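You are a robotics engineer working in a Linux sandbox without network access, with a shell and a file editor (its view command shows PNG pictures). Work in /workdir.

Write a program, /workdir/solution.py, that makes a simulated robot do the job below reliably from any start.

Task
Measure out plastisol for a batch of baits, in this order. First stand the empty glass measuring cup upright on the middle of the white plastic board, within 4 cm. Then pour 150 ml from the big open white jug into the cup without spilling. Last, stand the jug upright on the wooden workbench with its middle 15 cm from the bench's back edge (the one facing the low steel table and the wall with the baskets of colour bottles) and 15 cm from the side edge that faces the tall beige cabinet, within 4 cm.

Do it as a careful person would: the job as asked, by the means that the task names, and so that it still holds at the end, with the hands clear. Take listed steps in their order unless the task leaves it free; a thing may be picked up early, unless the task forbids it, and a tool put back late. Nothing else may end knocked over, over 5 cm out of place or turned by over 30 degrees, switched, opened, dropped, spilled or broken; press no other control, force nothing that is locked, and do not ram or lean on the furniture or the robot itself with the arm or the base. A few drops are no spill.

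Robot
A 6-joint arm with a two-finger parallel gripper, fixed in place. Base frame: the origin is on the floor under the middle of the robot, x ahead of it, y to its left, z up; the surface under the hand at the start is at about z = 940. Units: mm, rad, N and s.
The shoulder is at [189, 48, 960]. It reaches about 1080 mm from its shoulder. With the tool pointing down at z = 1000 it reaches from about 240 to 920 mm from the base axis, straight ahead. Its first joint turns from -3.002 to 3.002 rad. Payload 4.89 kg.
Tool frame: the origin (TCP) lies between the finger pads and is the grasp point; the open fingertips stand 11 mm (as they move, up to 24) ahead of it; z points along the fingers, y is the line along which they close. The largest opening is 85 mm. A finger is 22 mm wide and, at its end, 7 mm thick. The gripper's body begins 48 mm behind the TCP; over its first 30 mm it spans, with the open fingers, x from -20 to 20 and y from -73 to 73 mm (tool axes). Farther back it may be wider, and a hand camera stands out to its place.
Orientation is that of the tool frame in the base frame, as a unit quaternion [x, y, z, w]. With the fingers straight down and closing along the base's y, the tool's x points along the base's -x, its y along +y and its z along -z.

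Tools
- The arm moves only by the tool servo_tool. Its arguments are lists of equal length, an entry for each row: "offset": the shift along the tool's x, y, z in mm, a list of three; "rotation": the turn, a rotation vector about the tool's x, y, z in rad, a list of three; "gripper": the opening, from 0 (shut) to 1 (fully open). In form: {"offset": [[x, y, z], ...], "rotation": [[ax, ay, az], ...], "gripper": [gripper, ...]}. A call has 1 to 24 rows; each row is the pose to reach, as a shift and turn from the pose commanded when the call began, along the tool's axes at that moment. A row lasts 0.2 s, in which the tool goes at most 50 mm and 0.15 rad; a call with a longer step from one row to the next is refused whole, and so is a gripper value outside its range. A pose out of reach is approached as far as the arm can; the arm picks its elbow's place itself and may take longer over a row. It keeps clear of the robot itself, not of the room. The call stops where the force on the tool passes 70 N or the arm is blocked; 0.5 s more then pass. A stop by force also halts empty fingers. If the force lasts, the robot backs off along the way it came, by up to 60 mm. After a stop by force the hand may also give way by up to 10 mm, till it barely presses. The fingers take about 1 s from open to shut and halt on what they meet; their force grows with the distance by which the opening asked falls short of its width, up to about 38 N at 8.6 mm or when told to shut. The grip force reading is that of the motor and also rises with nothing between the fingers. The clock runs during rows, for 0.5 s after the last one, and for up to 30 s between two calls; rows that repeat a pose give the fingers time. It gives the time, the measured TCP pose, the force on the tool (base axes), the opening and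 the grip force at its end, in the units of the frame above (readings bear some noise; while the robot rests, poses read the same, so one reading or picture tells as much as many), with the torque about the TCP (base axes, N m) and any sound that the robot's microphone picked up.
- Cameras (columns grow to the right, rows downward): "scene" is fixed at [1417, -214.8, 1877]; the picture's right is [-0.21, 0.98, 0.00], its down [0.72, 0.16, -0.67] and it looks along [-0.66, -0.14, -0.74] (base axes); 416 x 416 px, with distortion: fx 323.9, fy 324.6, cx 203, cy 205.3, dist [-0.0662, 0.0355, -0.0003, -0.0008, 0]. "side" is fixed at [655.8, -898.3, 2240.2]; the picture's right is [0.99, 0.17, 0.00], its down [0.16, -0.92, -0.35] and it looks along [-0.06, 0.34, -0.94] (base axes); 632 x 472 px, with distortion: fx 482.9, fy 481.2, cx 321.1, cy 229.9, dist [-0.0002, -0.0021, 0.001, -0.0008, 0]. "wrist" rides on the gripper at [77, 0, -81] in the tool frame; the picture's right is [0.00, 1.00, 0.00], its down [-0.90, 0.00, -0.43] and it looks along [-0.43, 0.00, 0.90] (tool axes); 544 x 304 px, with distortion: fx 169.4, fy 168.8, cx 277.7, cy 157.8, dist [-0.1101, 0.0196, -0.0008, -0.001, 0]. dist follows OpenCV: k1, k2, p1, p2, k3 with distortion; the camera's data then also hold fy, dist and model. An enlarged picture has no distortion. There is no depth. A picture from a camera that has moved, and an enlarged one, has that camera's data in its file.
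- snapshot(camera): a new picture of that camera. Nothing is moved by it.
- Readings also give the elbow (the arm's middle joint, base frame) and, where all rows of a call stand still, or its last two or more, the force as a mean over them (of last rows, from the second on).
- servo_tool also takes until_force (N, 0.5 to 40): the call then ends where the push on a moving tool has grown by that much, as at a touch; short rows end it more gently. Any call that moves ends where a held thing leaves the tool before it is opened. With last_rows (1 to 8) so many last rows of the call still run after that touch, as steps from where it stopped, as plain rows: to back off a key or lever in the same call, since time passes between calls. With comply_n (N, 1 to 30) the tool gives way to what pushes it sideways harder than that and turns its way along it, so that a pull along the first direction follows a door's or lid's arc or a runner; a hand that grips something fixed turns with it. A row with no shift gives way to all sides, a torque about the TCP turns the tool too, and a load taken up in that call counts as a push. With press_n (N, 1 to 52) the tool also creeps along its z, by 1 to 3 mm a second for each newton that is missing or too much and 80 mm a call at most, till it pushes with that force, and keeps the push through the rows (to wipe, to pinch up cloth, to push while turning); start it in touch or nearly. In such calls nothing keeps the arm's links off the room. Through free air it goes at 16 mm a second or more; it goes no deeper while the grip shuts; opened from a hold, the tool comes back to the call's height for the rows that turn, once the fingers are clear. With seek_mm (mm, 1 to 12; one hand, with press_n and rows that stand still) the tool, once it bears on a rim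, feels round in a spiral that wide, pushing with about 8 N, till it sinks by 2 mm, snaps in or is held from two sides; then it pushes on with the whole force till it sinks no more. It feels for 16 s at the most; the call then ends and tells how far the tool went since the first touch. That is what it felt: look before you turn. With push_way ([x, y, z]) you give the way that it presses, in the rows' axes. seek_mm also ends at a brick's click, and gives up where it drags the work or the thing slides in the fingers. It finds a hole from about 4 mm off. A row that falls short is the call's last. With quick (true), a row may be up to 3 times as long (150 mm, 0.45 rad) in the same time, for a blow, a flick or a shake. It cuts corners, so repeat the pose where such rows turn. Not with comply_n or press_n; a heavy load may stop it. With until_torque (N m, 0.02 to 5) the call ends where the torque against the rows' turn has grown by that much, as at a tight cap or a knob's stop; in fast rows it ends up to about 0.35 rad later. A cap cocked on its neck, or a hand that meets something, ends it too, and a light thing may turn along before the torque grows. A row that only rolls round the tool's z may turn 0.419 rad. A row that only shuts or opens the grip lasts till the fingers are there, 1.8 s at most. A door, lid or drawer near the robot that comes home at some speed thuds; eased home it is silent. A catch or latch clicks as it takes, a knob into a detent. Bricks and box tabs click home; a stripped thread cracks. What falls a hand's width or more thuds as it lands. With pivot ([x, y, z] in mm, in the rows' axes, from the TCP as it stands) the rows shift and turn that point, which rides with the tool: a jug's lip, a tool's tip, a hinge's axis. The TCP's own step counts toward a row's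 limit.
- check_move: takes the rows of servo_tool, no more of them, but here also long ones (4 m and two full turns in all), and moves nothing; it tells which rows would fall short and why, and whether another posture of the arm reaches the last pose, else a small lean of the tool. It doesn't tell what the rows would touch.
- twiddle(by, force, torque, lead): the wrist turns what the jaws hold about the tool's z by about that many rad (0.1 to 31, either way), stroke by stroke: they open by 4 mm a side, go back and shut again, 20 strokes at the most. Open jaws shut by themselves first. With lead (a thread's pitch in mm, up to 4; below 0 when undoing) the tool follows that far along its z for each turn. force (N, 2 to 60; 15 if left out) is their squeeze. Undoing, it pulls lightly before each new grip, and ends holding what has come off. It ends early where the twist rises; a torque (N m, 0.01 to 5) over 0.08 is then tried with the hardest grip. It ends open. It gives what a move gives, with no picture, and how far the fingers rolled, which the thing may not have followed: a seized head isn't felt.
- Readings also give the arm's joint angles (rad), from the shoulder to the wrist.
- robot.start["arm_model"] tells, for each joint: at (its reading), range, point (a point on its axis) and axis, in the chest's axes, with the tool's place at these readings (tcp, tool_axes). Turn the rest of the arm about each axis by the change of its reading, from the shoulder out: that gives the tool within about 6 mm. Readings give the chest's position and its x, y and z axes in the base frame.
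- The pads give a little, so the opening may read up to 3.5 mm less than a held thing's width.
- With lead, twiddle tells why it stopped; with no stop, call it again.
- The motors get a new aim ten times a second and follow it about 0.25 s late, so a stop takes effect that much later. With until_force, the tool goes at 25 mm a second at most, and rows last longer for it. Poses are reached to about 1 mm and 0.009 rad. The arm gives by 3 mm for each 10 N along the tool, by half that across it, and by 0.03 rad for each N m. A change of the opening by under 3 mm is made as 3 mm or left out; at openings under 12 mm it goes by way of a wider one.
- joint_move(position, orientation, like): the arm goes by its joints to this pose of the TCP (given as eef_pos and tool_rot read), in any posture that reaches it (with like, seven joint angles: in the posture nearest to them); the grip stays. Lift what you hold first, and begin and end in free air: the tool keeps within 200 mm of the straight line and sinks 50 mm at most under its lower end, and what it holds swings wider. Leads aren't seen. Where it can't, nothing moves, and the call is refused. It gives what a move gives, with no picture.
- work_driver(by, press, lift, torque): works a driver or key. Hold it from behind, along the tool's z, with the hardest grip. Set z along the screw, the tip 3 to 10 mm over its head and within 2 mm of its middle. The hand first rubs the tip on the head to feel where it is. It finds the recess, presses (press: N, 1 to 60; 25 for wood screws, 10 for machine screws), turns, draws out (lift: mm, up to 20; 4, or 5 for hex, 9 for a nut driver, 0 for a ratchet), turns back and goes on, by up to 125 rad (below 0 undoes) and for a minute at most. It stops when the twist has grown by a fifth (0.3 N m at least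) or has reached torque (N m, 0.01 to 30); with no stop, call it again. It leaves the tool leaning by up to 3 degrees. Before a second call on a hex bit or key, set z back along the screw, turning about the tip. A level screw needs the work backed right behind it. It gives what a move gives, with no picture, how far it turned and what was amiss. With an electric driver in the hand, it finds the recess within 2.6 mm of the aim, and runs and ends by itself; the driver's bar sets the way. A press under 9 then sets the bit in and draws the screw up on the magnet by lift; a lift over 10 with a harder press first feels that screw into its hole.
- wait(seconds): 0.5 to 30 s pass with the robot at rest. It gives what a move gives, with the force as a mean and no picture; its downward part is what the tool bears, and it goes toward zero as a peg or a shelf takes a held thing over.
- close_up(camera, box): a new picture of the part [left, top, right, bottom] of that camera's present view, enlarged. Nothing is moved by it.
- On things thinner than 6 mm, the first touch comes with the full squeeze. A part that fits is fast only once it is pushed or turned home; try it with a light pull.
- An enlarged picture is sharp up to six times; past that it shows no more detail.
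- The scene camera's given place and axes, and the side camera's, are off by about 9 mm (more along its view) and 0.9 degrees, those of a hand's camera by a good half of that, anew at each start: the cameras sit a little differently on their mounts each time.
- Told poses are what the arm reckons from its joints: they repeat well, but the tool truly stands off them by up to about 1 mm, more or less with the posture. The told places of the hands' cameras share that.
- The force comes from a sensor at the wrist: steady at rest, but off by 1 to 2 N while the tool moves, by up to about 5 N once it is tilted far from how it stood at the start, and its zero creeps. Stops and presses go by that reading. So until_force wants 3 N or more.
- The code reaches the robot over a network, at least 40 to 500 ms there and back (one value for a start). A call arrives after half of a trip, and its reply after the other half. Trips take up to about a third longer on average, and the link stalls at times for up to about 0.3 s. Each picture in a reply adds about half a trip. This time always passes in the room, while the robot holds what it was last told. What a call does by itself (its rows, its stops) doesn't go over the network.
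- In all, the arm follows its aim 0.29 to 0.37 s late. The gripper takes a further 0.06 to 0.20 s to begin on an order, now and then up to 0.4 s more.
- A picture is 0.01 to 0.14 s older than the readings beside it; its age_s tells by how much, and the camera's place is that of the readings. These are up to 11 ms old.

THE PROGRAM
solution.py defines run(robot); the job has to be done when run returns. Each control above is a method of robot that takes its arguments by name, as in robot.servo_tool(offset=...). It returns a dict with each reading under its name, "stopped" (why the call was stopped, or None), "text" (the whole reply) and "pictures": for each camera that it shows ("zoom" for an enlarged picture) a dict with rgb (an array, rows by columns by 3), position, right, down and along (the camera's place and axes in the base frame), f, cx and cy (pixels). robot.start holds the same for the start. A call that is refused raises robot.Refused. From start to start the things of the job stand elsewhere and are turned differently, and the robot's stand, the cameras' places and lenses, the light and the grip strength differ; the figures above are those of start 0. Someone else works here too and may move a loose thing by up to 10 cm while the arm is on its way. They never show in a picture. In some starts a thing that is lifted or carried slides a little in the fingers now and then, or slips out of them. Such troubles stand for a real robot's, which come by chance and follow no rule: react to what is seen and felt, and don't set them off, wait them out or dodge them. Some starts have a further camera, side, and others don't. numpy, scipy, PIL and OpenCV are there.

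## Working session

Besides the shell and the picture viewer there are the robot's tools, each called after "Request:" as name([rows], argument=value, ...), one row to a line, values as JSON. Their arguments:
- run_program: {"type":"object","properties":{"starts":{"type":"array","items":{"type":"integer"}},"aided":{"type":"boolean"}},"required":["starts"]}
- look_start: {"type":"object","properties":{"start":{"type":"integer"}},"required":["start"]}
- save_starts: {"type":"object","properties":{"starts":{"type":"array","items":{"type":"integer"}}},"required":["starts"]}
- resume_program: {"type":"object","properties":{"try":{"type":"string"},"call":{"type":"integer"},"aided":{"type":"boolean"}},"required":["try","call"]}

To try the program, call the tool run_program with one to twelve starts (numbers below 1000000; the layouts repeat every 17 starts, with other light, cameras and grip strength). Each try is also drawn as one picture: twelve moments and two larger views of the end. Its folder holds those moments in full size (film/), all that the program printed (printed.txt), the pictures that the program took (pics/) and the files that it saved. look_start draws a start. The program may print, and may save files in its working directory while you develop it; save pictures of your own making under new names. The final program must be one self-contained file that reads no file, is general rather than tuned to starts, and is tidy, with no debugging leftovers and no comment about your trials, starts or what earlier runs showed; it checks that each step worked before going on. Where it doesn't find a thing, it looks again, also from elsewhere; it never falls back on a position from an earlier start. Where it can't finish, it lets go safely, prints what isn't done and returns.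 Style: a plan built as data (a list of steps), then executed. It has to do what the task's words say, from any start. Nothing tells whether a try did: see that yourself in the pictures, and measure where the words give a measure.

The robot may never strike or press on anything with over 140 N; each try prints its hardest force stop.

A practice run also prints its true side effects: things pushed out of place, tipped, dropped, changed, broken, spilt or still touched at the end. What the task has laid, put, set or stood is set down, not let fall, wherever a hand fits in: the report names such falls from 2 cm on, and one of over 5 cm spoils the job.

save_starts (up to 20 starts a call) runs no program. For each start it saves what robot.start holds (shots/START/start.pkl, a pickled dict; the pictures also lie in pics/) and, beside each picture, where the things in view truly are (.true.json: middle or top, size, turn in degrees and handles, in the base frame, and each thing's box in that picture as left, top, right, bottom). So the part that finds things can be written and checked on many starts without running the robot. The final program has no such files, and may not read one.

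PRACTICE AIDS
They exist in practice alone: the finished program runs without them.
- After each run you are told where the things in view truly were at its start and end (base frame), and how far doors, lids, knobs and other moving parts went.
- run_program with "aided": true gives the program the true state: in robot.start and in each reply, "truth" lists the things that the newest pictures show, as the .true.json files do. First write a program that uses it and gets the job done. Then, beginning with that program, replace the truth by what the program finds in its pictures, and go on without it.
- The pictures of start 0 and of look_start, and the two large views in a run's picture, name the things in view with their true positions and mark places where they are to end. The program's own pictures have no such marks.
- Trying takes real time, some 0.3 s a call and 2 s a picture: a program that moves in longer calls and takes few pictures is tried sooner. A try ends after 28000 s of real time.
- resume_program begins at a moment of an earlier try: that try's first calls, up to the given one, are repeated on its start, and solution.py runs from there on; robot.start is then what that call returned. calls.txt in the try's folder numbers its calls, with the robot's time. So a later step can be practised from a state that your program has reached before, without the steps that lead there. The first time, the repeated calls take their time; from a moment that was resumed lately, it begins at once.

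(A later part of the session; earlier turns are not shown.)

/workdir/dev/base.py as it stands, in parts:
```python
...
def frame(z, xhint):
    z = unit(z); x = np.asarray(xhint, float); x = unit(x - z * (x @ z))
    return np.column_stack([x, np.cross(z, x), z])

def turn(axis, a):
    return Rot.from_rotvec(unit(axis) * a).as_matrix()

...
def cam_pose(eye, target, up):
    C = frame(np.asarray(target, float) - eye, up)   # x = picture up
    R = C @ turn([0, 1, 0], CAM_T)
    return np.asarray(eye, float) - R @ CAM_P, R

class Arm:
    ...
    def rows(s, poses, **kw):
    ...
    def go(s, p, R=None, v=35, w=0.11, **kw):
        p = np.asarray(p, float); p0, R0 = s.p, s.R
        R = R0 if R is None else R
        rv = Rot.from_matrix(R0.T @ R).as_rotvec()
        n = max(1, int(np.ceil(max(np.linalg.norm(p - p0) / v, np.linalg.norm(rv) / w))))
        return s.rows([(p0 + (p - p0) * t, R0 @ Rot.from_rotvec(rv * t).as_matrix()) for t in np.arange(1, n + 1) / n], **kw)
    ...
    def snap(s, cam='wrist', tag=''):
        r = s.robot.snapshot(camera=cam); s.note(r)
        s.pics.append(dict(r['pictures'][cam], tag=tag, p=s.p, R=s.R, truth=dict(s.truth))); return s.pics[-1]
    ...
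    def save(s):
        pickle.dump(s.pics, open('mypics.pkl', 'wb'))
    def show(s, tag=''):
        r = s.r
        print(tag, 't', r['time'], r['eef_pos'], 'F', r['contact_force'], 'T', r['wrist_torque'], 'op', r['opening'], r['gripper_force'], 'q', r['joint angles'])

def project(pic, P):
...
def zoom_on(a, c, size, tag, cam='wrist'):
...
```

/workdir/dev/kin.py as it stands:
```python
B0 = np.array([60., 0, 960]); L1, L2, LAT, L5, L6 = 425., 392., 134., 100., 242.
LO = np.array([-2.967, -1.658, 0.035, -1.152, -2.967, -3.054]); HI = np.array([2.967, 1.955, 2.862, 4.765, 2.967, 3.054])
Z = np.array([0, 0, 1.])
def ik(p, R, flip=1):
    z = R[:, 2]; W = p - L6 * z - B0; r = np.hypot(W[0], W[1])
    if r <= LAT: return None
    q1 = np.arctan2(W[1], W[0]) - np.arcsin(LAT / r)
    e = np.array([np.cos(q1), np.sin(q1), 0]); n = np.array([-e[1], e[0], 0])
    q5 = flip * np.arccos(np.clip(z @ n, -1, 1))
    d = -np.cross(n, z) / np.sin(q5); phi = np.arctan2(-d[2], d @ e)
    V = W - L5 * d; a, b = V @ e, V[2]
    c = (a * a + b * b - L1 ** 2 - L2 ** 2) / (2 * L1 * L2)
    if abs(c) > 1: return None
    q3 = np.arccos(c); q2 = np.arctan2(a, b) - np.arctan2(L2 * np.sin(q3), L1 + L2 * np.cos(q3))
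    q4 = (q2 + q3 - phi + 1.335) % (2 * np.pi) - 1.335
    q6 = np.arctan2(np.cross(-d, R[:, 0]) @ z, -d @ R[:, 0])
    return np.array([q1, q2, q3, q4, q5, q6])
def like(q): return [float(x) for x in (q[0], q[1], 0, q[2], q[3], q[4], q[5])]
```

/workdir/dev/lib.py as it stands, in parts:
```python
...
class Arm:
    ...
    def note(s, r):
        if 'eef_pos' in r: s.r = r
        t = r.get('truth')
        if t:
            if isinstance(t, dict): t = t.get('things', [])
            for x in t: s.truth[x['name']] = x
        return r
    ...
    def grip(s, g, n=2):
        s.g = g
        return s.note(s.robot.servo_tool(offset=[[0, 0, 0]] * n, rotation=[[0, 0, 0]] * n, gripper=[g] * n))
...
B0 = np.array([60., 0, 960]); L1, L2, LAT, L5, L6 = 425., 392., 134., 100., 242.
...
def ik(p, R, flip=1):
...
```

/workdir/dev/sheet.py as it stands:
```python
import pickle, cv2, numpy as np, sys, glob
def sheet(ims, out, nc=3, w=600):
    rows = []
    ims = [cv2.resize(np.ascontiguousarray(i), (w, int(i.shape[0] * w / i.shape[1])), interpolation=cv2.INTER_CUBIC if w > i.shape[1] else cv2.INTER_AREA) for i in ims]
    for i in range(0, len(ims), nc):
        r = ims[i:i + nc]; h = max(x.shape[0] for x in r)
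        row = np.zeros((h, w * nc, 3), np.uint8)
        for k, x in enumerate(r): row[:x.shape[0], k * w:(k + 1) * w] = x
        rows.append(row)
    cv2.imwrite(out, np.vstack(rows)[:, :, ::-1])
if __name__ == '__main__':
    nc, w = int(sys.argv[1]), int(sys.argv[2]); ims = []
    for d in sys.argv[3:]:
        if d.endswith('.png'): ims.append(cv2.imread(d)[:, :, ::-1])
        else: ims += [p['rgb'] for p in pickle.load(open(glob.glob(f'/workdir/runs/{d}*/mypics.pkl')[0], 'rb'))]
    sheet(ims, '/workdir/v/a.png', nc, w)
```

View /workdir/v/a.png

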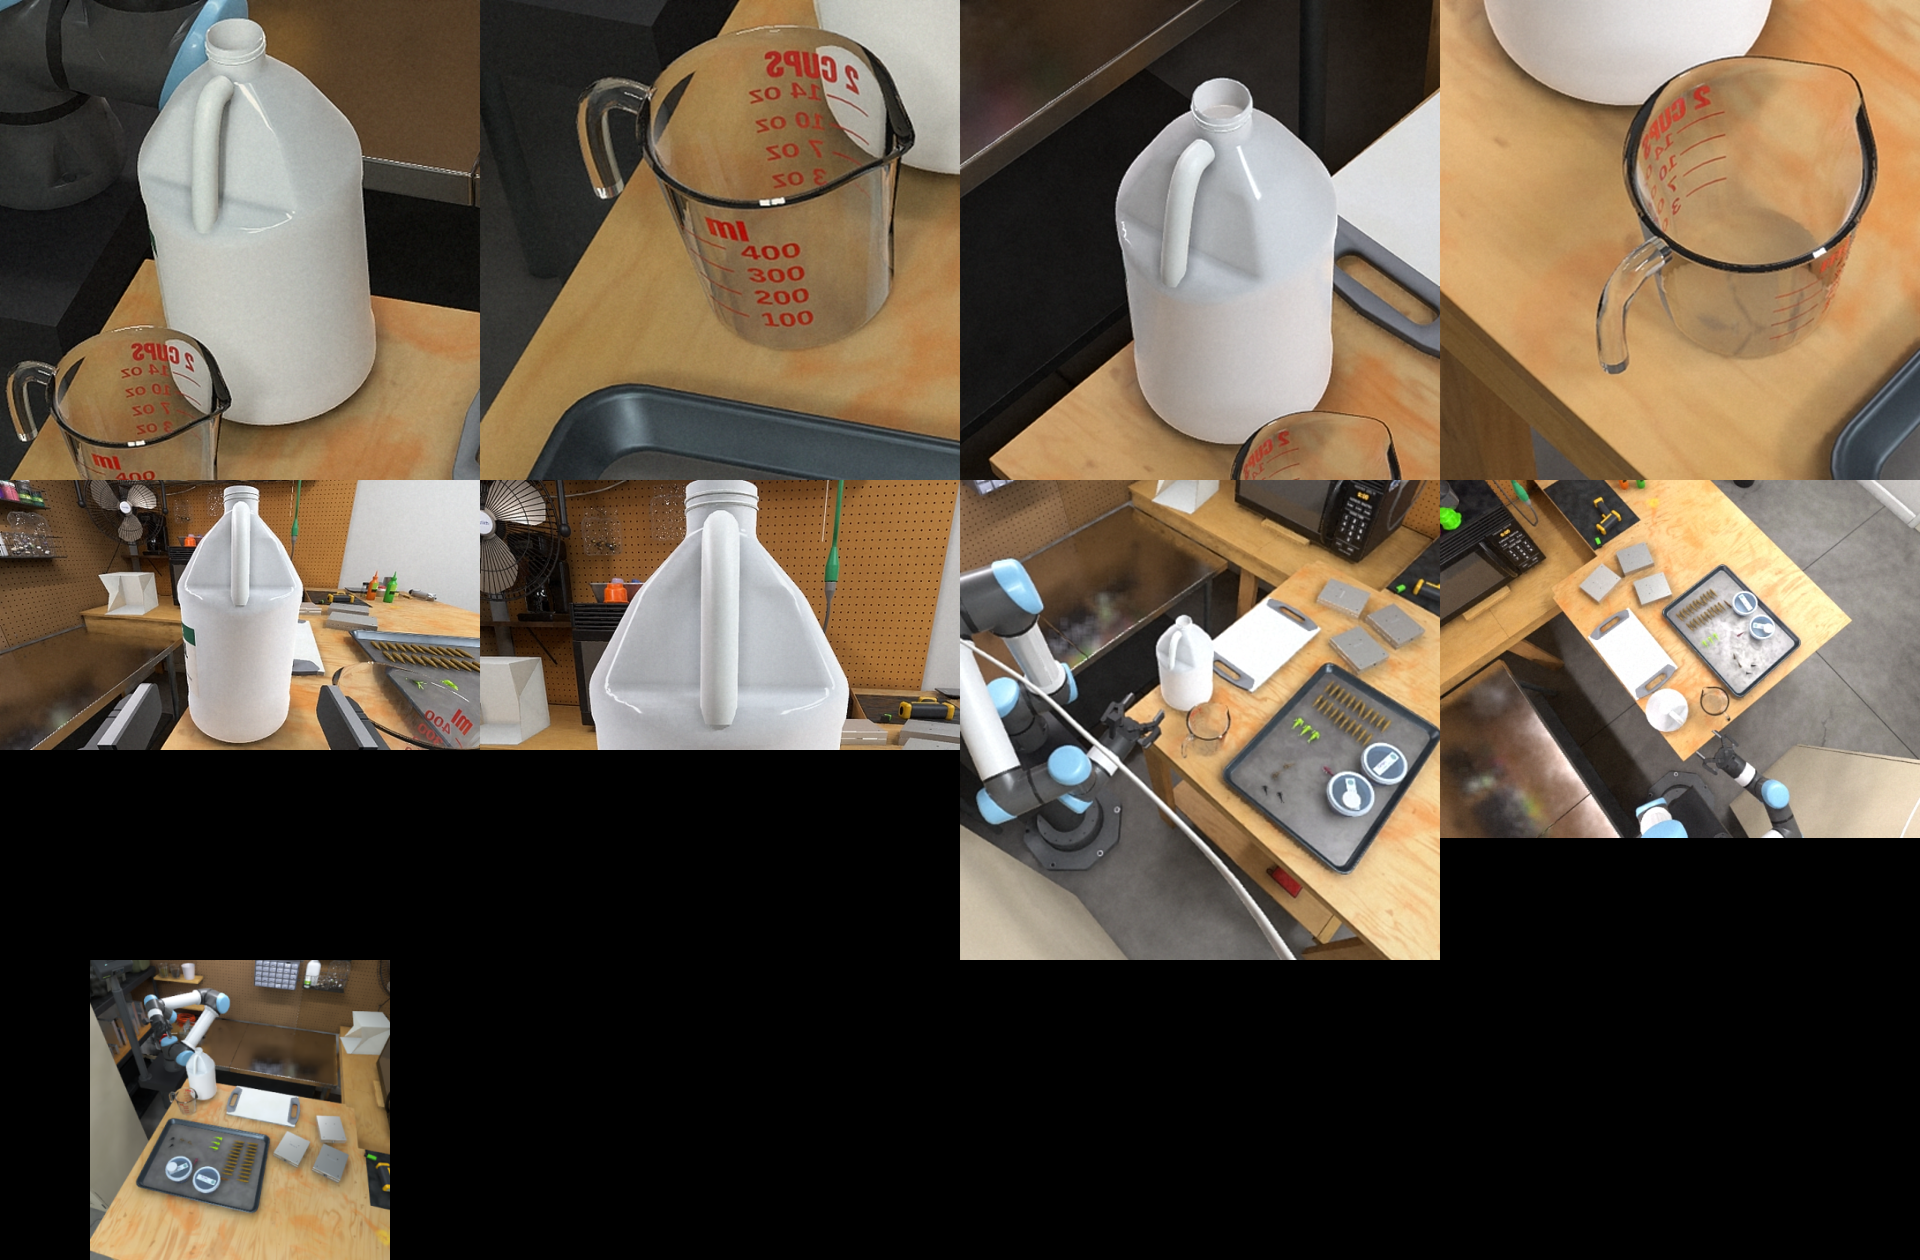

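```bash
cd /workdir; cat >> dev/kin.py <<'E'
def fk(q):
    e = np.array([np.cos(q[0]), np.sin(q[0]), 0]); n = np.array([-e[1], e[0], 0])
    phi = q[1] + q[2] - q[3]; d = np.cos(phi) * e - np.sin(phi) * Z; u = np.sin(phi) * e + np.cos(phi) * Z
    el = B0 + L1 * (np.sin(q[1]) * e + np.cos(q[1]) * Z); w1 = el + L2 * (np.sin(q[1] + q[2]) * e + np.cos(q[1] + q[2]) * Z)
    W = w1 + LAT * n + L5 * d; z = np.cos(q[4]) * n - np.sin(q[4]) * u
    return W + L6 * z, frame(z, turn(z, q[5]) @ -d)
def qof(a): return np.delete(np.array(a.r['joint angles']), 2)
def jgo(a, p, R):
    for _ in range(4):
        q0 = qof(a); q1 = ik(np.asarray(p, float), R, np.sign(q0[4]))
        if q1 is None: print('no ik'); return
        n = 2
        while True:
            P = [fk(q0 + (q1 - q0) * t) for t in np.linspace(0, 1, n + 1)]
            if all(np.linalg.norm(x[0] - y[0]) < 40 and Rot.from_matrix(x[1].T @ y[1]).magnitude() < 0.12 for x, y in zip(P, P[1:])): break
            n += 1
        a.rows(P[1:25])
        if np.linalg.norm(a.p - P[:25][-1][0]) > 10: print('SHORT', a.r['text']); return
        if n <= 24: return
def rays(pic, uv):
    uv = np.atleast_2d(np.asarray(uv, float))
    K = np.array([[pic['f'], 0, pic['cx']], [0, pic.get('fy', pic['f']), pic['cy']], [0, 0, 1]])
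    d = pic.get('dist'); d = np.zeros(5) if d is None else np.asarray(d, float)
    xy = cv2.undistortPointsIter(uv[:, None], K, d, None, None, (3, 60, 1e-6))[:, 0]
    return xy[:, :1] * pic['right'] + xy[:, 1:] * pic['down'] + pic['along']
def ortho(pic, o, ex, ey, nx, ny):
    g = np.stack(np.meshgrid(np.arange(nx), np.arange(ny)), -1).reshape(-1, 2)
    P = np.asarray(o, float) + g[:, :1] * np.asarray(ex, float) + g[:, 1:] * np.asarray(ey, float)
    uv = project(pic, P).astype(np.float32); uv[(P - pic['position']) @ pic['along'] <= 0] = -9
    return cv2.remap(pic['rgb'], uv.reshape(ny, nx, 2), None, cv2.INTER_LINEAR)
E
cat > dev/e2.py <<'E'
def run(robot):
    a = Arm(robot)
    J = np.array(a.truth['plastisol jug']['centre']); C = np.array(a.truth['measuring cup']['centre'])
    yaw = np.radians(a.truth['plastisol jug']['yaw']); yaw = (yaw + np.pi/4) % (np.pi/2) - np.pi/4
    f = np.array([np.cos(yaw), np.sin(yaw), 0])
    a.go([a.p[0], a.p[1], 1330])
    p, R = cam_pose(J - 230 * f + [0,0,110], J + [0,0,-40], Z)
    jgo(a, p, R); a.show()
    zoom_on(a, J+[0,0,20], 180, 'j')
    zoom_on(a, J + [0,0,85], 90, 'j')
    a.snap('scene'); a.snap('side')
    a.save()
E
cat dev/base.py dev/kin.py > dev/lib.py; cat dev/lib.py dev/e2.py > solution.py
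cd dev; python3 -c "
from lib import *
ims=[]
for s,z in [(4,0),(9,0),(9,800)]:
    d=pickle.load(open(f'../shots/{s}/start.pkl','rb'))
    im=ortho(d['pictures']['wrist'],[-900,400,z],[3,0,0],[0,-3,0],450,700).copy()
    for x in range(-800,500,200):
        cv2.line(im,((x+900)//3,0),((x+900)//3,700),(0,255,0),1); cv2.putText(im,str(x),((x+900)//3,12),0,0.4,(255,255,0))
    for y in range(-1600,400,200):
        cv2.line(im,(0,(400-y)//3),(450,(400-y)//3),(0,255,0),1); cv2.putText(im,str(y),(0,(400-y)//3),0,0.4,(255,255,0))
    ims.append(im)
cv2.imwrite('../v/b.png',np.hstack(ims)[:,:,::-1])
"
```

```text
(no output)
```

Request:
run_program(starts=[15], aided=true)

```text
start 15: the program ran to its end; ended at 3 s after 6 calls; force stops 0; side effects: none; picture: runs/004_start15/film.png
truly, at the start (base frame, mm): measuring cup middle [370.0, -500.0, 998.0], turned 0.0 degrees; white board top [780.0, -372.0, 950.0], turned 0.0 degrees; plastisol jug middle [424.0, -345.0, 1084.0], turned 83.0 degrees; workbench top top [770.0, -630.0, 940.0], turned 0.0 degrees
truly, at the end (base frame, mm): measuring cup middle [370.0, -500.0, 998.0], turned 0.0 degrees; white board top [780.0, -372.0, 950.0], turned 0.0 degrees; plastisol jug middle [424.0, -345.0, 1084.0], turned 83.0 degrees; workbench top top [770.0, -630.0, 940.0], turned 0.0 degrees
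SHORT time: 2.1
eef_pos: [175.8, -437.3, 1323.5]
tool_rot: [0.017, 1.0, 0.006, 0.007]
contact_force: [0.5, -0.1, -0.2]
wrist_torque: [0.01, 0.05, 0.01]
opening: 85.1
gripper_force: 0.1
joint angles: [-1.62, -0.03, 0.0, 1.119, 1.075, 1.557, -1.585]
elbow: [68.0, 13.0, 1384.9]
out of reach, approached as far as the arm can: row 1 (row 1: the arm would meet the robot's body; short by 9.0 mm and 0.052 rad)
joints allow a turn about the tool's z of: [4.538, -1.396]
chest position: [-0.1, -0.1, 959.9]
chest axes: [[1.0, 0.0, 0.0], [0.0, 1.0, 0.0], [0.0, 0.0, 1.0]]
 t 2.1 [175.8, -437.3, 1323.5] F [0.5, -0.1, -0.2] T [0.01, 0.05, 0.01] op 85.1 0.1 q [-1.62, -0.03, 0.0, 1.119, 1.075, 1.557, -1.585]
```

View /workdir/v/b.png

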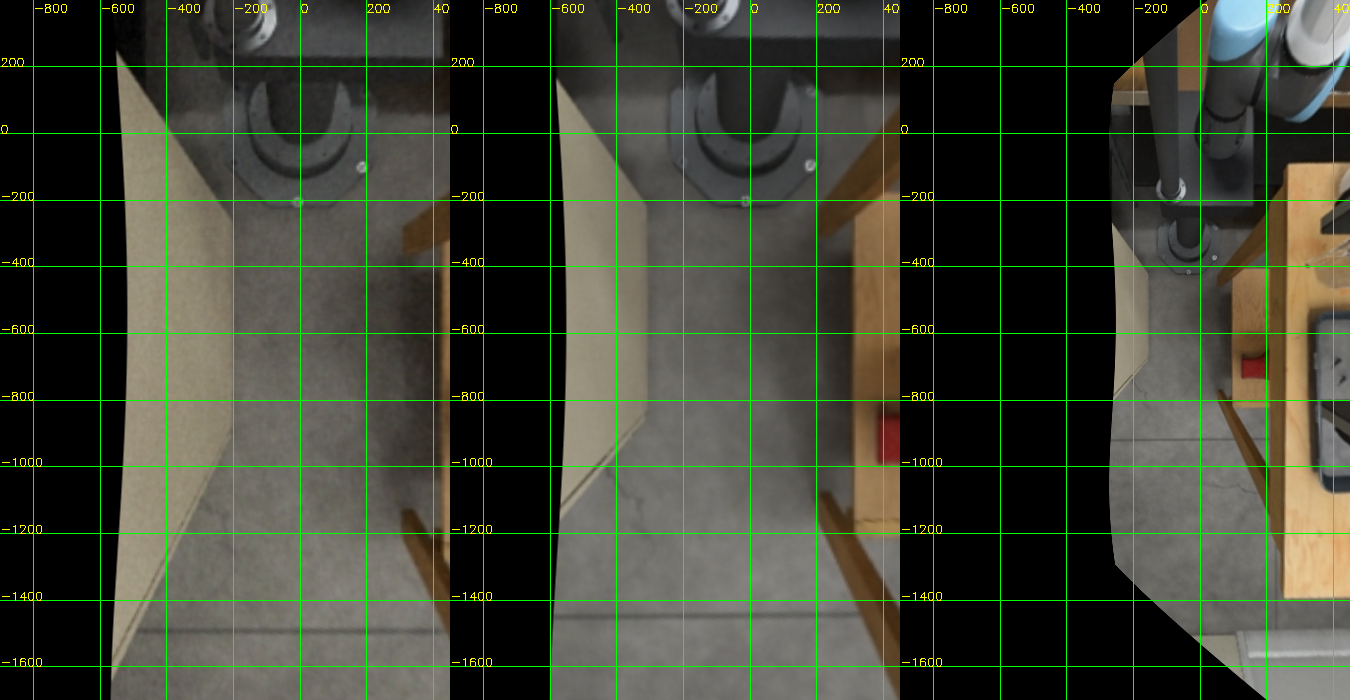

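```bash
cd /workdir; cat > dev/e2.py <<'E'
def run(robot):
    a = Arm(robot)
    J = np.array(a.truth['plastisol jug']['centre']); C = np.array(a.truth['measuring cup']['centre'])
    zoom_on(a, np.array([-50,-100,1250.]), 450, 'mast', 'scene')
    zoom_on(a, J+[0,0,20], 170, 'j', 'scene')
    def chk(P):
        p0, R0 = a.p, a.R
        return robot.check_move(offset=[(R0.T @ (p - p0)).tolist() for p, R in P],
                rotation=[Rot.from_matrix(R0.T @ R).as_rotvec().tolist() for p, R in P], gripper=[1] * len(P))
    q = qof(a)
    r = chk([fk(q + [-0.1*k,0,0,0,0,0]) for k in range(1,12)]); print(r)
    r = chk([fk(q + [0.1*k,0,0,0,0,0]) for k in range(1,4)]); print(r)
    a.save()
E
cat dev/lib.py dev/e2.py > solution.py
```

```text
(no output)
```

Request:
run_program(starts=[12,9,11], aided=true)

```text
start 12: the program ran to its end; ended at 0 s after 4 calls; force stops 0; side effects: none; picture: runs/005_start12/film.png
truly, at the start (base frame, mm): measuring cup middle [270.0, -450.0, 998.0], turned 0.0 degrees; white board top [680.0, -322.0, 950.0], turned 0.0 degrees; plastisol jug middle [369.0, -292.0, 1084.0], turned -2.0 degrees; workbench top top [670.0, -580.0, 940.0], turned 0.0 degrees
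truly, at the end (base frame, mm): measuring cup middle [270.0, -450.0, 998.0], turned 0.0 degrees; white board top [680.0, -322.0, 950.0], turned 0.0 degrees; plastisol jug middle [369.0, -292.0, 1084.0], turned -2.0 degrees; workbench top top [670.0, -580.0, 940.0], turned 0.0 degrees
{'stopped': None, 'text': "would fall short: row 2, 3, 4, 5, 6, 7, 8, 9, 10, 11 (row 2: the arm would meet the robot's body; short by 16.0 mm and 0.052 rad; another posture of the arm reaches the last pose)", 'would fall short': "row 2, 3, 4, 5, 6, 7, 8, 9, 10, 11 (row 2: the arm would meet the robot's body; short by 16.0 mm and 0.052 rad; another posture of the arm reaches the last pose)", 'truth': [{'name': 'measuring cup', 'centre': [270.0, -450.0, 998.0], 'size': [154.0, 111.0, 116.0], 'yaw': 0.0, 'tilt': 0, 'foot_top_z': [940.0, 1056.0], 'handles': [[201.0, -450.0, 1012.0]]}, {'name': 'white board', 'top': [680.0, -322.0, 950.0], 'size': [260.0, 190.0], 'yaw': 0.0}, {'name': 'plastisol jug', 'centre': [369.0, -292.0, 1084.0], 'size': [153.0, 149.0, 288.0], 'yaw': -2.0, 'tilt': 0, 'foot_top_z': [940.0, 1228.0], 'handles': [[313.0, -290.0, 1166.0]]}, {'name': 'workbench top', 'top': [670.0, -580.0, 940.0], 'size': [940.0, 700.0], 'yaw': 0.0}], 'pictures': {}}
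{'stopped': None, 'text': 'every row is in reach', 'every row is in reach': '', 'truth': [{'name': 'measuring cup', 'centre': [270.0, -450.0, 998.0], 'size': [154.0, 111.0, 116.0], 'yaw': 0.0, 'tilt': 0, 'foot_top_z': [940.0, 1056.0], 'handles': [[201.0, -450.0, 1012.0]]}, {'name': 'white board', 'top': [680.0, -322.0, 950.0], 'size': [260.0, 190.0], 'yaw': 0.0}, {'name': 'plastisol jug', 'centre': [369.0, -292.0, 1084.0], 'size': [153.0, 149.0, 288.0], 'yaw': -2.0, 'tilt': 0, 'foot_top_z': [940.0, 1228.0], 'handles': [[313.0, -290.0, 1166.0]]}, {'name': 'workbench top', 'top': [670.0, -580.0, 940.0], 'size': [940.0, 700.0], 'yaw': 0.0}], 'pictures': {}}

start 9: the program ran to its end; ended at 0 s after 4 calls; force stops 0; side effects: none; picture: runs/005_start9/film.png
truly, at the start (base frame, mm): measuring cup middle [270.0, -450.0, 998.0], turned 0.0 degrees; white board top [680.0, -322.0, 950.0], turned 0.0 degrees; plastisol jug middle [370.0, -281.0, 1084.0], turned 165.0 degrees; workbench top top [670.0, -580.0, 940.0], turned 0.0 degrees; black stonefly middle [289.0, -656.0, 947.0], turned 50.0 degrees; black stonefly middle [301.0, -695.0, 947.0], turned 55.0 degrees
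truly, at the end (base frame, mm): measuring cup middle [270.0, -450.0, 998.0], turned 0.0 degrees; white board top [680.0, -322.0, 950.0], turned 0.0 degrees; plastisol jug middle [370.0, -281.0, 1084.0], turned 165.0 degrees; workbench top top [670.0, -580.0, 940.0], turned 0.0 degrees; black stonefly middle [289.0, -656.0, 947.0], turned 50.0 degrees; black stonefly middle [301.0, -695.0, 947.0], turned 55.0 degrees
{'stopped': None, 'text': "would fall short: row 2, 3, 4, 5, 6, 7, 8, 9, 10, 11 (row 2: the arm would meet the robot's body; short by 36.0 mm and 0.07 rad; another posture of the arm reaches the last pose)", 'would fall short': "row 2, 3, 4, 5, 6, 7, 8, 9, 10, 11 (row 2: the arm would meet the robot's body; short by 36.0 mm and 0.07 rad; another posture of the arm reaches the last pose)", 'truth': [{'name': 'measuring cup', 'centre': [270.0, -450.0, 998.0], 'size': [154.0, 111.0, 116.0], 'yaw': 0.0, 'tilt': 0, 'foot_top_z': [940.0, 1056.0], 'handles': [[201.0, -450.0, 1012.0]]}, {'name': 'white board', 'top': [680.0, -322.0, 950.0], 'size': [260.0, 190.0], 'yaw': 0.0}, {'name': 'plastisol jug', 'centre': [370.0, -281.0, 1084.0], 'size': [153.0, 149.0, 288.0], 'yaw': 165.0, 'tilt': 0, 'foot_top_z': [940.0, 1228.0], 'handles': [[424.0, -295.0, 1166.0]]}, {'name': 'workbench top', 'top': [670.0, -580.0, 940.0], 'size': [940.0, 700.0], 'yaw': 0.0}, {'name': 'black stonefly', 'centre': [289.0, -656.0, 947.0], 'size': [22.0, 7.0, 6.0], 'yaw': 50.0, 'tilt': 0, 'foot_top_z': [944.0, 950.0]}, {'name': 'black stonefly', 'centre': [301.0, -695.0, 947.0], 'size': [22.0, 7.0, 6.0], 'yaw': 55.0, 'tilt': 0, 'foot_top_z': [944.0, 950.0]}], 'pictures': {}}
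{'stopped': None, 'text': 'every row is in reach', 'every row is in reach': '', 'truth': [{'name': 'measuring cup', 'centre': [270.0, -450.0, 998.0], 'size': [154.0, 111.0, 116.0], 'yaw': 0.0, 'tilt': 0, 'foot_top_z': [940.0, 1056.0], 'handles': [[201.0, -450.0, 1012.0]]}, {'name': 'white board', 'top': [680.0, -322.0, 950.0], 'size': [260.0, 190.0], 'yaw': 0.0}, {'name': 'plastisol jug', 'centre': [370.0, -281.0, 1084.0], 'size': [153.0, 149.0, 288.0], 'yaw': 165.0, 'tilt': 0, 'foot_top_z': [940.0, 1228.0], 'handles': [[424.0, -295.0, 1166.0]]}, {'name': 'workbench top', 'top': [670.0, -580.0, 940.0], 'size': [940.0, 700.0], 'yaw': 0.0}, {'name': 'black stonefly', 'centre': [289.0, -656.0, 947.0], 'size': [22.0, 7.0, 6.0], 'yaw': 50.0, 'tilt': 0, 'foot_top_z': [944.0, 950.0]}, {'name': 'black stonefly', 'centre': [301.0, -695.0, 947.0], 'size': [22.0, 7.0, 6.0], 'yaw': 55.0, 'tilt': 0, 'foot_top_z': [944.0, 950.0]}], 'pictures': {}}

start 11: the program ran to its end; ended at 2 s after 4 calls; force stops 0; side effects: none; picture: runs/005_start11/film.png
truly, at the start (base frame, mm): measuring cup middle [320.0, -500.0, 998.0], turned 0.0 degrees; white board top [730.0, -372.0, 950.0], turned 0.0 degrees; plastisol jug middle [381.0, -339.0, 1084.0], turned -82.0 degrees; workbench top top [720.0, -630.0, 940.0], turned 0.0 degrees; brown stonefly middle [392.0, -700.0, 947.0], turned 170.0 degrees; black stonefly middle [351.0, -745.0, 947.0], turned 55.0 degrees; brown stonefly middle [434.0, -708.0, 947.0], turned 150.0 degrees
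truly, at the end (base frame, mm): measuring cup middle [320.0, -500.0, 998.0], turned 0.0 degrees; white board top [730.0, -372.0, 950.0], turned 0.0 degrees; plastisol jug middle [381.0, -339.0, 1084.0], turned -82.0 degrees; workbench top top [720.0, -630.0, 940.0], turned 0.0 degrees; brown stonefly middle [392.0, -700.0, 947.0], turned 170.0 degrees; black stonefly middle [351.0, -745.0, 947.0], turned 55.0 degrees; brown stonefly middle [434.0, -708.0, 947.0], turned 150.0 degrees
{'stopped': None, 'text': "would fall short: row 4, 5, 6, 7, 8, 9, 10, 11 (row 4: the arm would meet the robot's body; short by 50.0 mm and 0.087 rad; another posture of the arm reaches the last pose)", 'would fall short': "row 4, 5, 6, 7, 8, 9, 10, 11 (row 4: the arm would meet the robot's body; short by 50.0 mm and 0.087 rad; another posture of the arm reaches the last pose)", 'truth': [{'name': 'measuring cup', 'centre': [320.0, -500.0, 998.0], 'size': [154.0, 111.0, 116.0], 'yaw': 0.0, 'tilt': 0, 'foot_top_z': [940.0, 1056.0], 'handles': [[251.0, -500.0, 1012.0]]}, {'name': 'white board', 'top': [730.0, -372.0, 950.0], 'size': [260.0, 190.0], 'yaw': 0.0}, {'name': 'plastisol jug', 'centre': [381.0, -339.0, 1084.0], 'size': [153.0, 149.0, 288.0], 'yaw': -82.0, 'tilt': 0, 'foot_top_z': [940.0, 1228.0], 'handles': [[373.0, -284.0, 1166.0]]}, {'name': 'workbench top', 'top': [720.0, -630.0, 940.0], 'size': [940.0, 700.0], 'yaw': 0.0}, {'name': 'brown stonefly', 'centre': [392.0, -700.0, 947.0], 'size': [27.0, 8.0, 7.0], 'yaw': 170.0, 'tilt': 0, 'foot_top_z': [944.0, 951.0]}, {'name': 'black stonefly', 'centre': [351.0, -745.0, 947.0], 'size': [22.0, 7.0, 6.0], 'yaw': 55.0, 'tilt': 0, 'foot_top_z': [944.0, 950.0]}, {'name': 'brown stonefly', 'centre': [434.0, -708.0, 947.0], 'size': [27.0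, 8.0, 7.0], 'yaw': 150.0, 'tilt': 0, 'foot_top_z': [944.0, 951.0]}], 'pictures': {}}
{'stopped': None, 'text': 'every row is in reach', 'every row is in reach': '', 'truth': [{'name': 'measuring cup', 'centre': [320.0, -500.0, 998.0], 'size': [154.0, 111.0, 116.0], 'yaw': 0.0, 'tilt': 0, 'foot_top_z': [940.0, 1056.0], 'handles': [[251.0, -500.0, 1012.0]]}, {'name': 'white board', 'top': [730.0, -372.0, 950.0], 'size': [260.0, 190.0], 'yaw': 0.0}, {'name': 'plastisol jug', 'centre': [381.0, -339.0, 1084.0], 'size': [153.0, 149.0, 288.0], 'yaw': -82.0, 'tilt': 0, 'foot_top_z': [940.0, 1228.0], 'handles': [[373.0, -284.0, 1166.0]]}, {'name': 'workbench top', 'top': [720.0, -630.0, 940.0], 'size': [940.0, 700.0], 'yaw': 0.0}, {'name': 'brown stonefly', 'centre': [392.0, -700.0, 947.0], 'size': [27.0, 8.0, 7.0], 'yaw': 170.0, 'tilt': 0, 'foot_top_z': [944.0, 951.0]}, {'name': 'black stonefly', 'centre': [351.0, -745.0, 947.0], 'size': [22.0, 7.0, 6.0], 'yaw': 55.0, 'tilt': 0, 'foot_top_z': [944.0, 950.0]}, {'name': 'brown stonefly', 'centre': [434.0, -708.0, 947.0], 'size': [27.0, 8.0, 7.0], 'yaw': 150.0, 'tilt': 0, 'foot_top_z': [944.0, 951.0]}], 'pictures': {}}
```

```bash
cd /workdir; python3 dev/sheet.py 4 416 005_start12 005_start9 005_start11
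```

```text
(no output)
```

View /workdir/v/a.png

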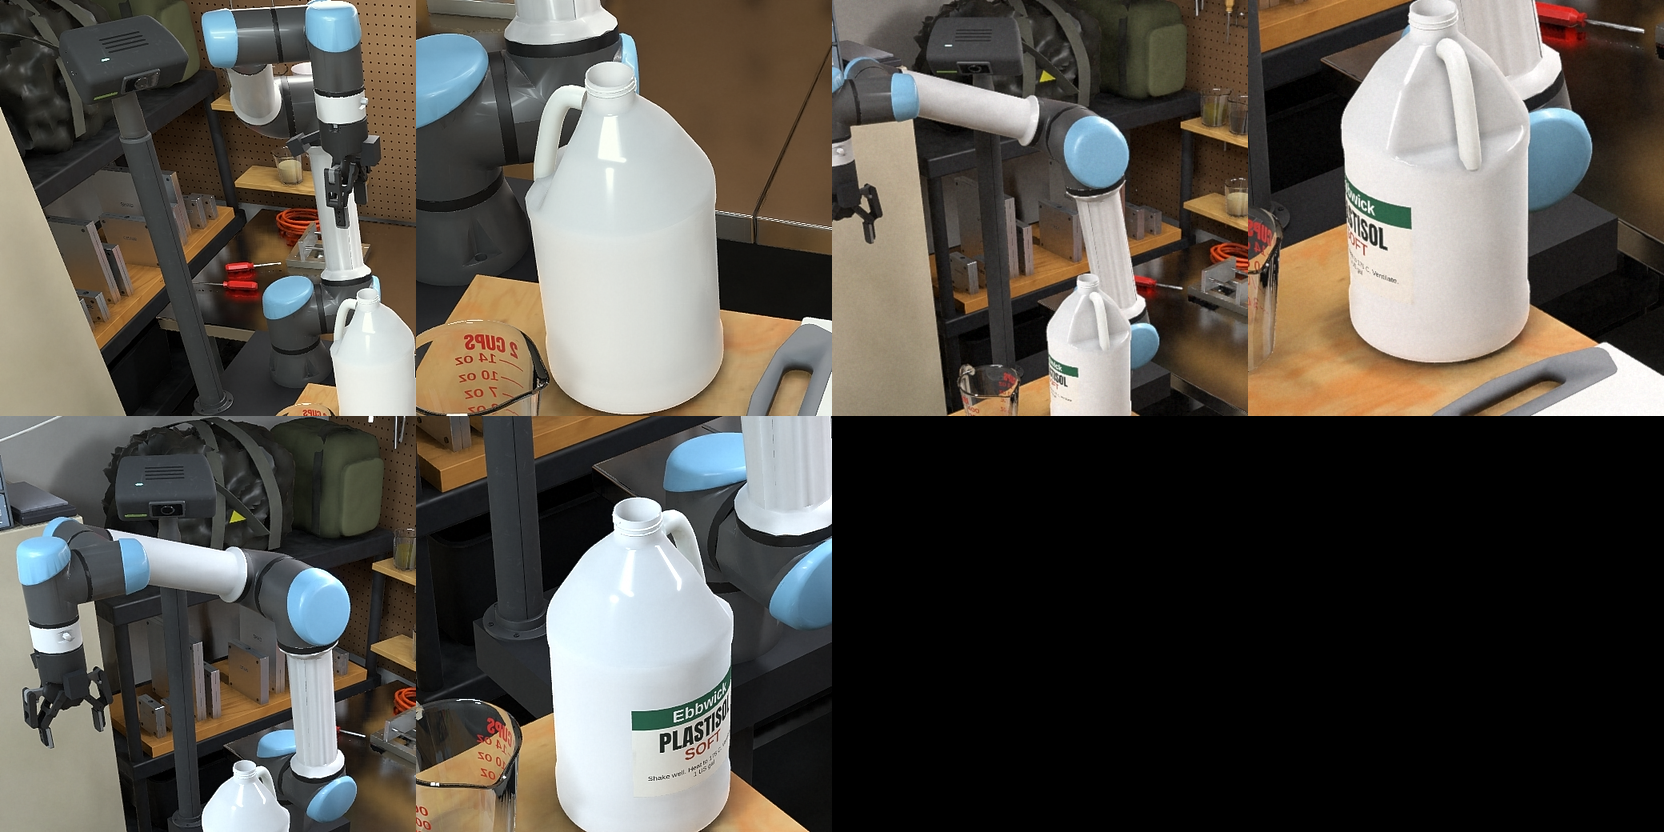

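```bash
cd /workdir/dev; cat > prof.py <<'E'
from lib import *
P=pickle.load(open('../runs/005_start12/mypics.pkl','rb'))[1]
yaw=np.radians(-2); f=np.array([np.cos(yaw),np.sin(yaw),0])
M=np.array([369,-292,1228.])+2*f
print(project(P,M))
d=np.array([611-416,73.5])-project(P,M)[0]; P['cx']+=d[0]; P['cy']+=d[1]
s=.25
im=ortho(P,M-100*f+[0,0,22],f*s,-Z*s,720,640).copy()
for x in range(-100,80,10):
    u=int((x+100)/s); cv2.line(im,(u,0),(u,640),(0,255,0),1); cv2.putText(im,str(x),(u,12),0,0.4,(255,0,0))
for z in range(160,310,10):
    v=int((310-z)/s); cv2.line(im,(0,v),(720,v),(0,255,0),1); cv2.putText(im,str(z),(0,v),0,0.4,(255,0,0))
cv2.imwrite('../v/b.png',im[:,:,::-1])
E
python3 prof.py
```

```text
[[200.50102617  79.64007582]]
```

View /workdir/v/b.png

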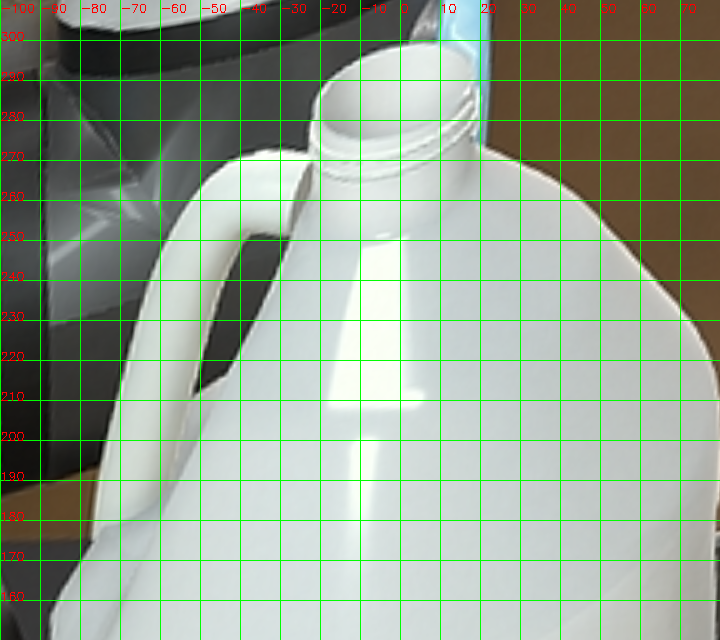

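```bash
cd /workdir; cat > dev/e3.py <<'E'
def run(robot):
    a = Arm(robot)
    T = a.truth['plastisol jug']; yaw = np.radians(T['yaw']); f = np.array([np.cos(yaw), np.sin(yaw), 0])
    J = np.array(T['centre']) + 2 * f; J[2] = 940; side = np.cross(Z, f)
    al = np.radians(30); z = f * np.cos(al) - Z * np.sin(al); R = frame(z, Z)
    G = J - 62 * f + 220 * Z
    def rep(tag, s=1):
        r = a.note(robot.wait(seconds=s)); T = a.truth['plastisol jug']
        print(tag, r['time'], r['eef_pos'], 'pitch %.1f' % np.degrees(np.arctan2(-a.R[2,2], a.R[:,2] @ f)), r['mean force'], r['wrist_torque'], r['opening'], r['gripper_force'], T['centre'], T['tilt'], T['yaw'])
    rep('start')
    jgo(a, G - 70 * z + [0,-20,100], R)
    a.go(G - 50 * z, R); rep('pre'); rep('pre'); rep('pre', 5); rep('pre', 20)
    a.g = 0.5
    a.go(G, R, v=15); rep('at')
    a.grip(0); rep('shut')
    a.go(G + 60 * Z, R, v=8); rep('up'); rep('up', 5)
    p0, R0 = a.p, a.R
    for th in (10, 20, 30, 40, 50, 30, 0):
        a.go(p0, turn(side, np.radians(th)) @ R0, w=0.04); rep('tilt%d' % th)
        if th == 50: zoom_on(a, a.p, 250, 'x', 'scene'); a.snap()
    a.go(G, R, v=5, until_force=8); rep('down')
    a.grip(0.6); a.go(G - 50 * z, R); rep('off')
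    a.save()
E
cat dev/lib.py dev/e3.py > solution.py
```

```text
(no output)
```

Request:
run_program(starts=[8], aided=true)

```text
start 8: the program ran to its end; ended at 91 s after 36 calls; force stops 0; side effects: none; picture: runs/006_start8/film.png
truly, at the start (base frame, mm): measuring cup middle [370.0, -500.0, 998.0], turned 0.0 degrees; white board top [780.0, -372.0, 950.0], turned 0.0 degrees; plastisol jug middle [474.0, -336.0, 1084.0], turned 12.0 degrees; workbench top top [770.0, -630.0, 940.0], turned 0.0 degrees
truly, at the end (base frame, mm): measuring cup middle [370.0, -500.0, 998.0], turned 0.0 degrees; white board top [780.0, -372.0, 950.0], turned 0.0 degrees; plastisol jug middle [482.0, -333.0, 1084.0], turned 13.0 degrees; workbench top top [770.0, -630.0, 940.0], turned 0.0 degrees; black stonefly middle [389.0, -706.0, 947.0], turned 50.0 degrees; brown stonefly middle [442.0, -700.0, 947.0], turned 170.0 degrees; brown stonefly middle [484.0, -708.0, 947.0], turned 150.0 degrees; lime stonefly middle [610.0, -645.0, 948.0]
start 1.5 [385.9, -43.2, 1349.0] pitch 89.9 [-0.01, 0.0, 0.02] [0.03, 0.03, 0.0] 85.1 0.0 [474.0, -336.0, 1084.0] 0 12.0
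pre 11.3 [372.9, -357.1, 1184.7] pitch 30.2 [-1.68, 0.6, 0.97] [-0.05, 0.0, -0.09] 85.1 0.0 [474.0, -336.0, 1084.0] 0 12.0
pre 12.9 [372.9, -357.1, 1184.7] pitch 30.2 [-1.7, 0.6, 0.93] [-0.06, 0.02, -0.11] 85.1 0.1 [474.0, -336.0, 1084.0] 0 12.0
pre 18.4 [372.9, -357.1, 1184.7] pitch 30.2 [-1.65, 0.57, 0.96] [-0.04, 0.01, -0.09] 85.1 0.1 [474.0, -336.0, 1084.0] 0 12.0
pre 39.0 [372.9, -357.1, 1184.7] pitch 30.2 [-1.63, 0.55, 0.99] [-0.08, 0.05, -0.12] 85.1 0.1 [474.0, -336.0, 1084.0] 0 12.0
at 42.7 [414.6, -348.2, 1161.4] pitch 30.3 [-3.41, -0.5, 4.0] [-0.03, 0.0, -0.06] 42.5 0.9 [477.0, -335.0, 1084.0] 0 12.0
shut 46.4 [414.8, -348.3, 1160.3] pitch 29.9 [-2.64, 1.03, 1.41] [-0.08, 0.06, 0.02] 16.6 41.5 [481.0, -334.0, 1084.0] 0 13.0
up 50.2 [415.6, -348.6, 1219.3] pitch 30.4 [-1.13, 0.59, -4.28] [-0.12, 0.36, -0.12] 16.6 41.8 [481.0, -334.0, 1143.0] 1 13.0
up 55.8 [415.6, -348.6, 1219.3] pitch 30.4 [-1.11, 0.57, -4.29] [-0.11, 0.33, -0.13] 16.6 42.1 [481.0, -334.0, 1142.0] 1 13.0
tilt10 59.2 [415.6, -349.5, 1219.9] pitch 40.0 [-0.49, 0.66, -4.1] [-0.14, 0.3, -0.06] 16.6 42.3 [467.0, -338.0, 1133.0] 10 12.0
tilt20 62.5 [415.3, -347.4, 1219.2] pitch 50.2 [-0.31, 0.26, -4.36] [-0.06, 0.11, 0.02] 16.6 42.1 [452.0, -339.0, 1124.0] 20 13.0
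tilt30 65.7 [416.2, -349.2, 1219.7] pitch 60.5 [-0.8, 0.08, -4.46] [0.01, -0.12, 0.02] 16.6 42.0 [435.0, -344.0, 1119.0] 31 13.0
tilt40 69.2 [415.2, -348.9, 1218.8] pitch 70.4 [-0.21, 0.27, -4.69] [-0.01, -0.19, -0.01] 16.6 42.6 [417.0, -347.0, 1117.0] 41 13.0
tilt50 72.4 [416.0, -347.7, 1219.7] pitch 80.2 [-0.23, -0.06, -4.99] [0.08, -0.31, 0.0] 16.6 41.9 [401.0, -350.0, 1119.0] 50 13.0
tilt30 76.6 [415.5, -349.3, 1220.0] pitch 61.2 [-0.43, 0.53, -4.46] [-0.01, -0.09, -0.01] 16.6 41.8 [433.0, -344.0, 1119.0] 31 13.0
tilt0 81.7 [415.5, -348.9, 1218.7] pitch 29.9 [-1.86, 0.32, -3.96] [-0.13, 0.33, -0.07] 16.6 42.3 [482.0, -334.0, 1142.0] 0 13.0
down 86.5 [415.3, -347.5, 1160.5] pitch 29.8 [-1.6, 1.71, 0.4] [-0.14, 0.06, -0.04] 16.6 41.6 [482.0, -333.0, 1084.0] 0 13.0
off 91.2 [373.7, -357.4, 1184.4] pitch 30.3 [-1.41, 0.59, 0.94] [-0.07, 0.04, -0.14] 50.7 0.0 [482.0, -333.0, 1084.0] 0 13.0
```

```bash
cd /workdir; cat > dev/e4.py <<'E'
def run(robot):
    a = Arm(robot); log = []
    def rep(tag, s=1.5):
        r = a.note(robot.wait(seconds=s)); log.append((tag, r['time'], a.p, a.R, r['mean force'], r['wrist_torque'], qof(a)))
    rep('s'); rep('s')
    R0 = frame([0.6, -0.5, -0.6], Z); p0 = np.array([700, -150, 1250.])
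    a.go([a.p[0], a.p[1], 1320]); a.go([500,-150,1320]); jgo(a, p0, R0)
    for i in range(20): rep('rest', 10)
    for k in range(2):
        for th in list(range(1, 13)) + list(range(11, -1, -1)):
            a.go(p0, R0 @ turn([0,1,0], np.radians(th))); rep('rot')
    for k in range(4):
        for th in (30, 0, -30, 0):
            a.go(p0, R0 @ turn([0,1,0], np.radians(th))); rep('big')
    for k in range(2):
        for d in ([0,0,40],[0,0,0],[0,0,-40],[0,0,0],[-80,0,0],[0,0,0],[0,80,0],[0,0,0]):
            a.go(p0 + d, R0); rep('tr')
    for i in range(10): rep('rest', 10)
    pickle.dump(log, open('log.pkl', 'wb'))
E
cat dev/lib.py dev/e4.py > solution.py
cat > dev/plot.py <<'E'
import numpy as np, cv2
COL=[(0,0,220),(0,160,0),(220,0,0),(0,140,200),(160,0,160),(120,120,0),(0,0,0),(120,120,120),(0,200,200),(200,120,255),(255,160,60),(60,60,140)]
def plot(series, w=700, h=300, title='', line=True):
    im=np.full((h,w,3),255,np.uint8)
    X=np.concatenate([np.asarray(s[0],float) for s in series]); Y=np.concatenate([np.asarray(s[1],float) for s in series])
    x0,x1,y0,y1=np.nanmin(X),np.nanmax(X),np.nanmin(Y),np.nanmax(Y)+1e-9
    fx=lambda x:int(45+(x-x0)/(x1-x0)*(w-55)); fy=lambda y:int(h-20-(y-y0)/(y1-y0)*(h-30))
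    def ticks(a,b):
        s=10**np.floor(np.log10((b-a)/4)); s*= 5 if (b-a)/s>25 else 2 if (b-a)/s>12 else 1
        return np.arange(np.ceil(a/s)*s,b,s)
    for t in ticks(x0,x1): cv2.line(im,(fx(t),0),(fx(t),h-20),(225,)*3); cv2.putText(im,'%g'%round(t,4),(fx(t)-10,h-5),0,.38,(0,0,0))
    for t in ticks(y0,y1): cv2.line(im,(45,fy(t)),(w,fy(t)),(225,)*3); cv2.putText(im,'%g'%round(t,4),(2,fy(t)+4),0,.38,(0,0,0))
    for i,s in enumerate(series):
        P=[(fx(x),fy(y)) for x,y in zip(s[0],s[1]) if np.isfinite(x) and np.isfinite(y)]
        if line: cv2.polylines(im,[np.array(P,np.int32)],False,COL[i%12],1,cv2.LINE_AA)
        for p in P: cv2.circle(im,p,2,COL[i%12],-1)
    cv2.putText(im,title,(55,14),0,.45,(0,0,0)); return im
E
```

```text
(no output)
```

Request:
run_program(starts=[8,10])

```text
start 8: the program ran to its end; ended at 583 s after 195 calls; force stops 0; side effects: none; picture: runs/007_start8/film.png
truly, at the start (base frame, mm): measuring cup middle [370.0, -500.0, 998.0], turned 0.0 degrees; white board top [780.0, -372.0, 950.0], turned 0.0 degrees; plastisol jug middle [474.0, -336.0, 1084.0], turned 12.0 degrees; workbench top top [770.0, -630.0, 940.0], turned 0.0 degrees
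truly, at the end (base frame, mm): measuring cup middle [370.0, -500.0, 998.0], turned 0.0 degrees; white board top [780.0, -372.0, 950.0], turned 0.0 degrees; plastisol jug middle [474.0, -336.0, 1084.0], turned 12.0 degrees; workbench top top [770.0, -630.0, 940.0], turned 0.0 degrees; plastic board middle [780.0, -372.0, 945.0], turned 0.0 degrees

start 10: the program ran to its end; ended at 586 s after 195 calls; force stops 0; side effects: none; picture: runs/007_start10/film.png
truly, at the start (base frame, mm): measuring cup middle [370.0, -500.0, 998.0], turned 0.0 degrees; white board top [780.0, -372.0, 950.0], turned 0.0 degrees; plastisol jug middle [461.0, -325.0, 1084.0], turned 4.0 degrees; workbench top top [770.0, -630.0, 940.0], turned 0.0 degrees
truly, at the end (base frame, mm): measuring cup middle [370.0, -500.0, 998.0], turned 0.0 degrees; white board top [780.0, -372.0, 950.0], turned 0.0 degrees; plastisol jug middle [461.0, -325.0, 1084.0], turned 4.0 degrees; workbench top top [770.0, -630.0, 940.0], turned 0.0 degrees; plastic board middle [780.0, -372.0, 945.0], turned 0.0 degrees
```

```bash
cd /workdir/dev; python3 -c "
from lib import *; from plot import *
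ims=[]
for s in (8,10):
    L=pickle.load(open(f'../runs/007_start{s}/log.pkl','rb'))[2:]
    F=np.array([l[4] for l in L]); print(F[0]); F-=F[0]
    ims.append(plot([(np.arange(len(F)),F[:,i]) for i in range(3)],1200,380))
cv2.imwrite('../v/b.png',np.vstack(ims))
print([round(np.degrees(Rot.from_matrix(L[0][3].T@l[3]).as_rotvec()[1]),1).item() for l in L if l[0]=='rot'])
"
```

```text
[-2.41 -2.03 -1.02]
[-1.72 -4.26  1.81]
[0.3, 2.1, 2.6, 3.8, 4.3, 6.1, 6.6, 7.8, 8.8, 9.8, 10.7, 11.8, 10.9, 9.4, 8.8, 7.8, 6.7, 5.7, 4.6, 4.1, 2.5, 1.9, 0.9, -0.6, 0.6, 1.8, 2.7, 3.7, 4.8, 5.7, 6.8, 7.6, 8.7, 9.6, 10.8, 11.6, 11.3, 9.5, 8.5, 7.9, 6.5, 6.0, 4.8, 3.9, 2.3, 1.7, 0.8, -0.2]
```

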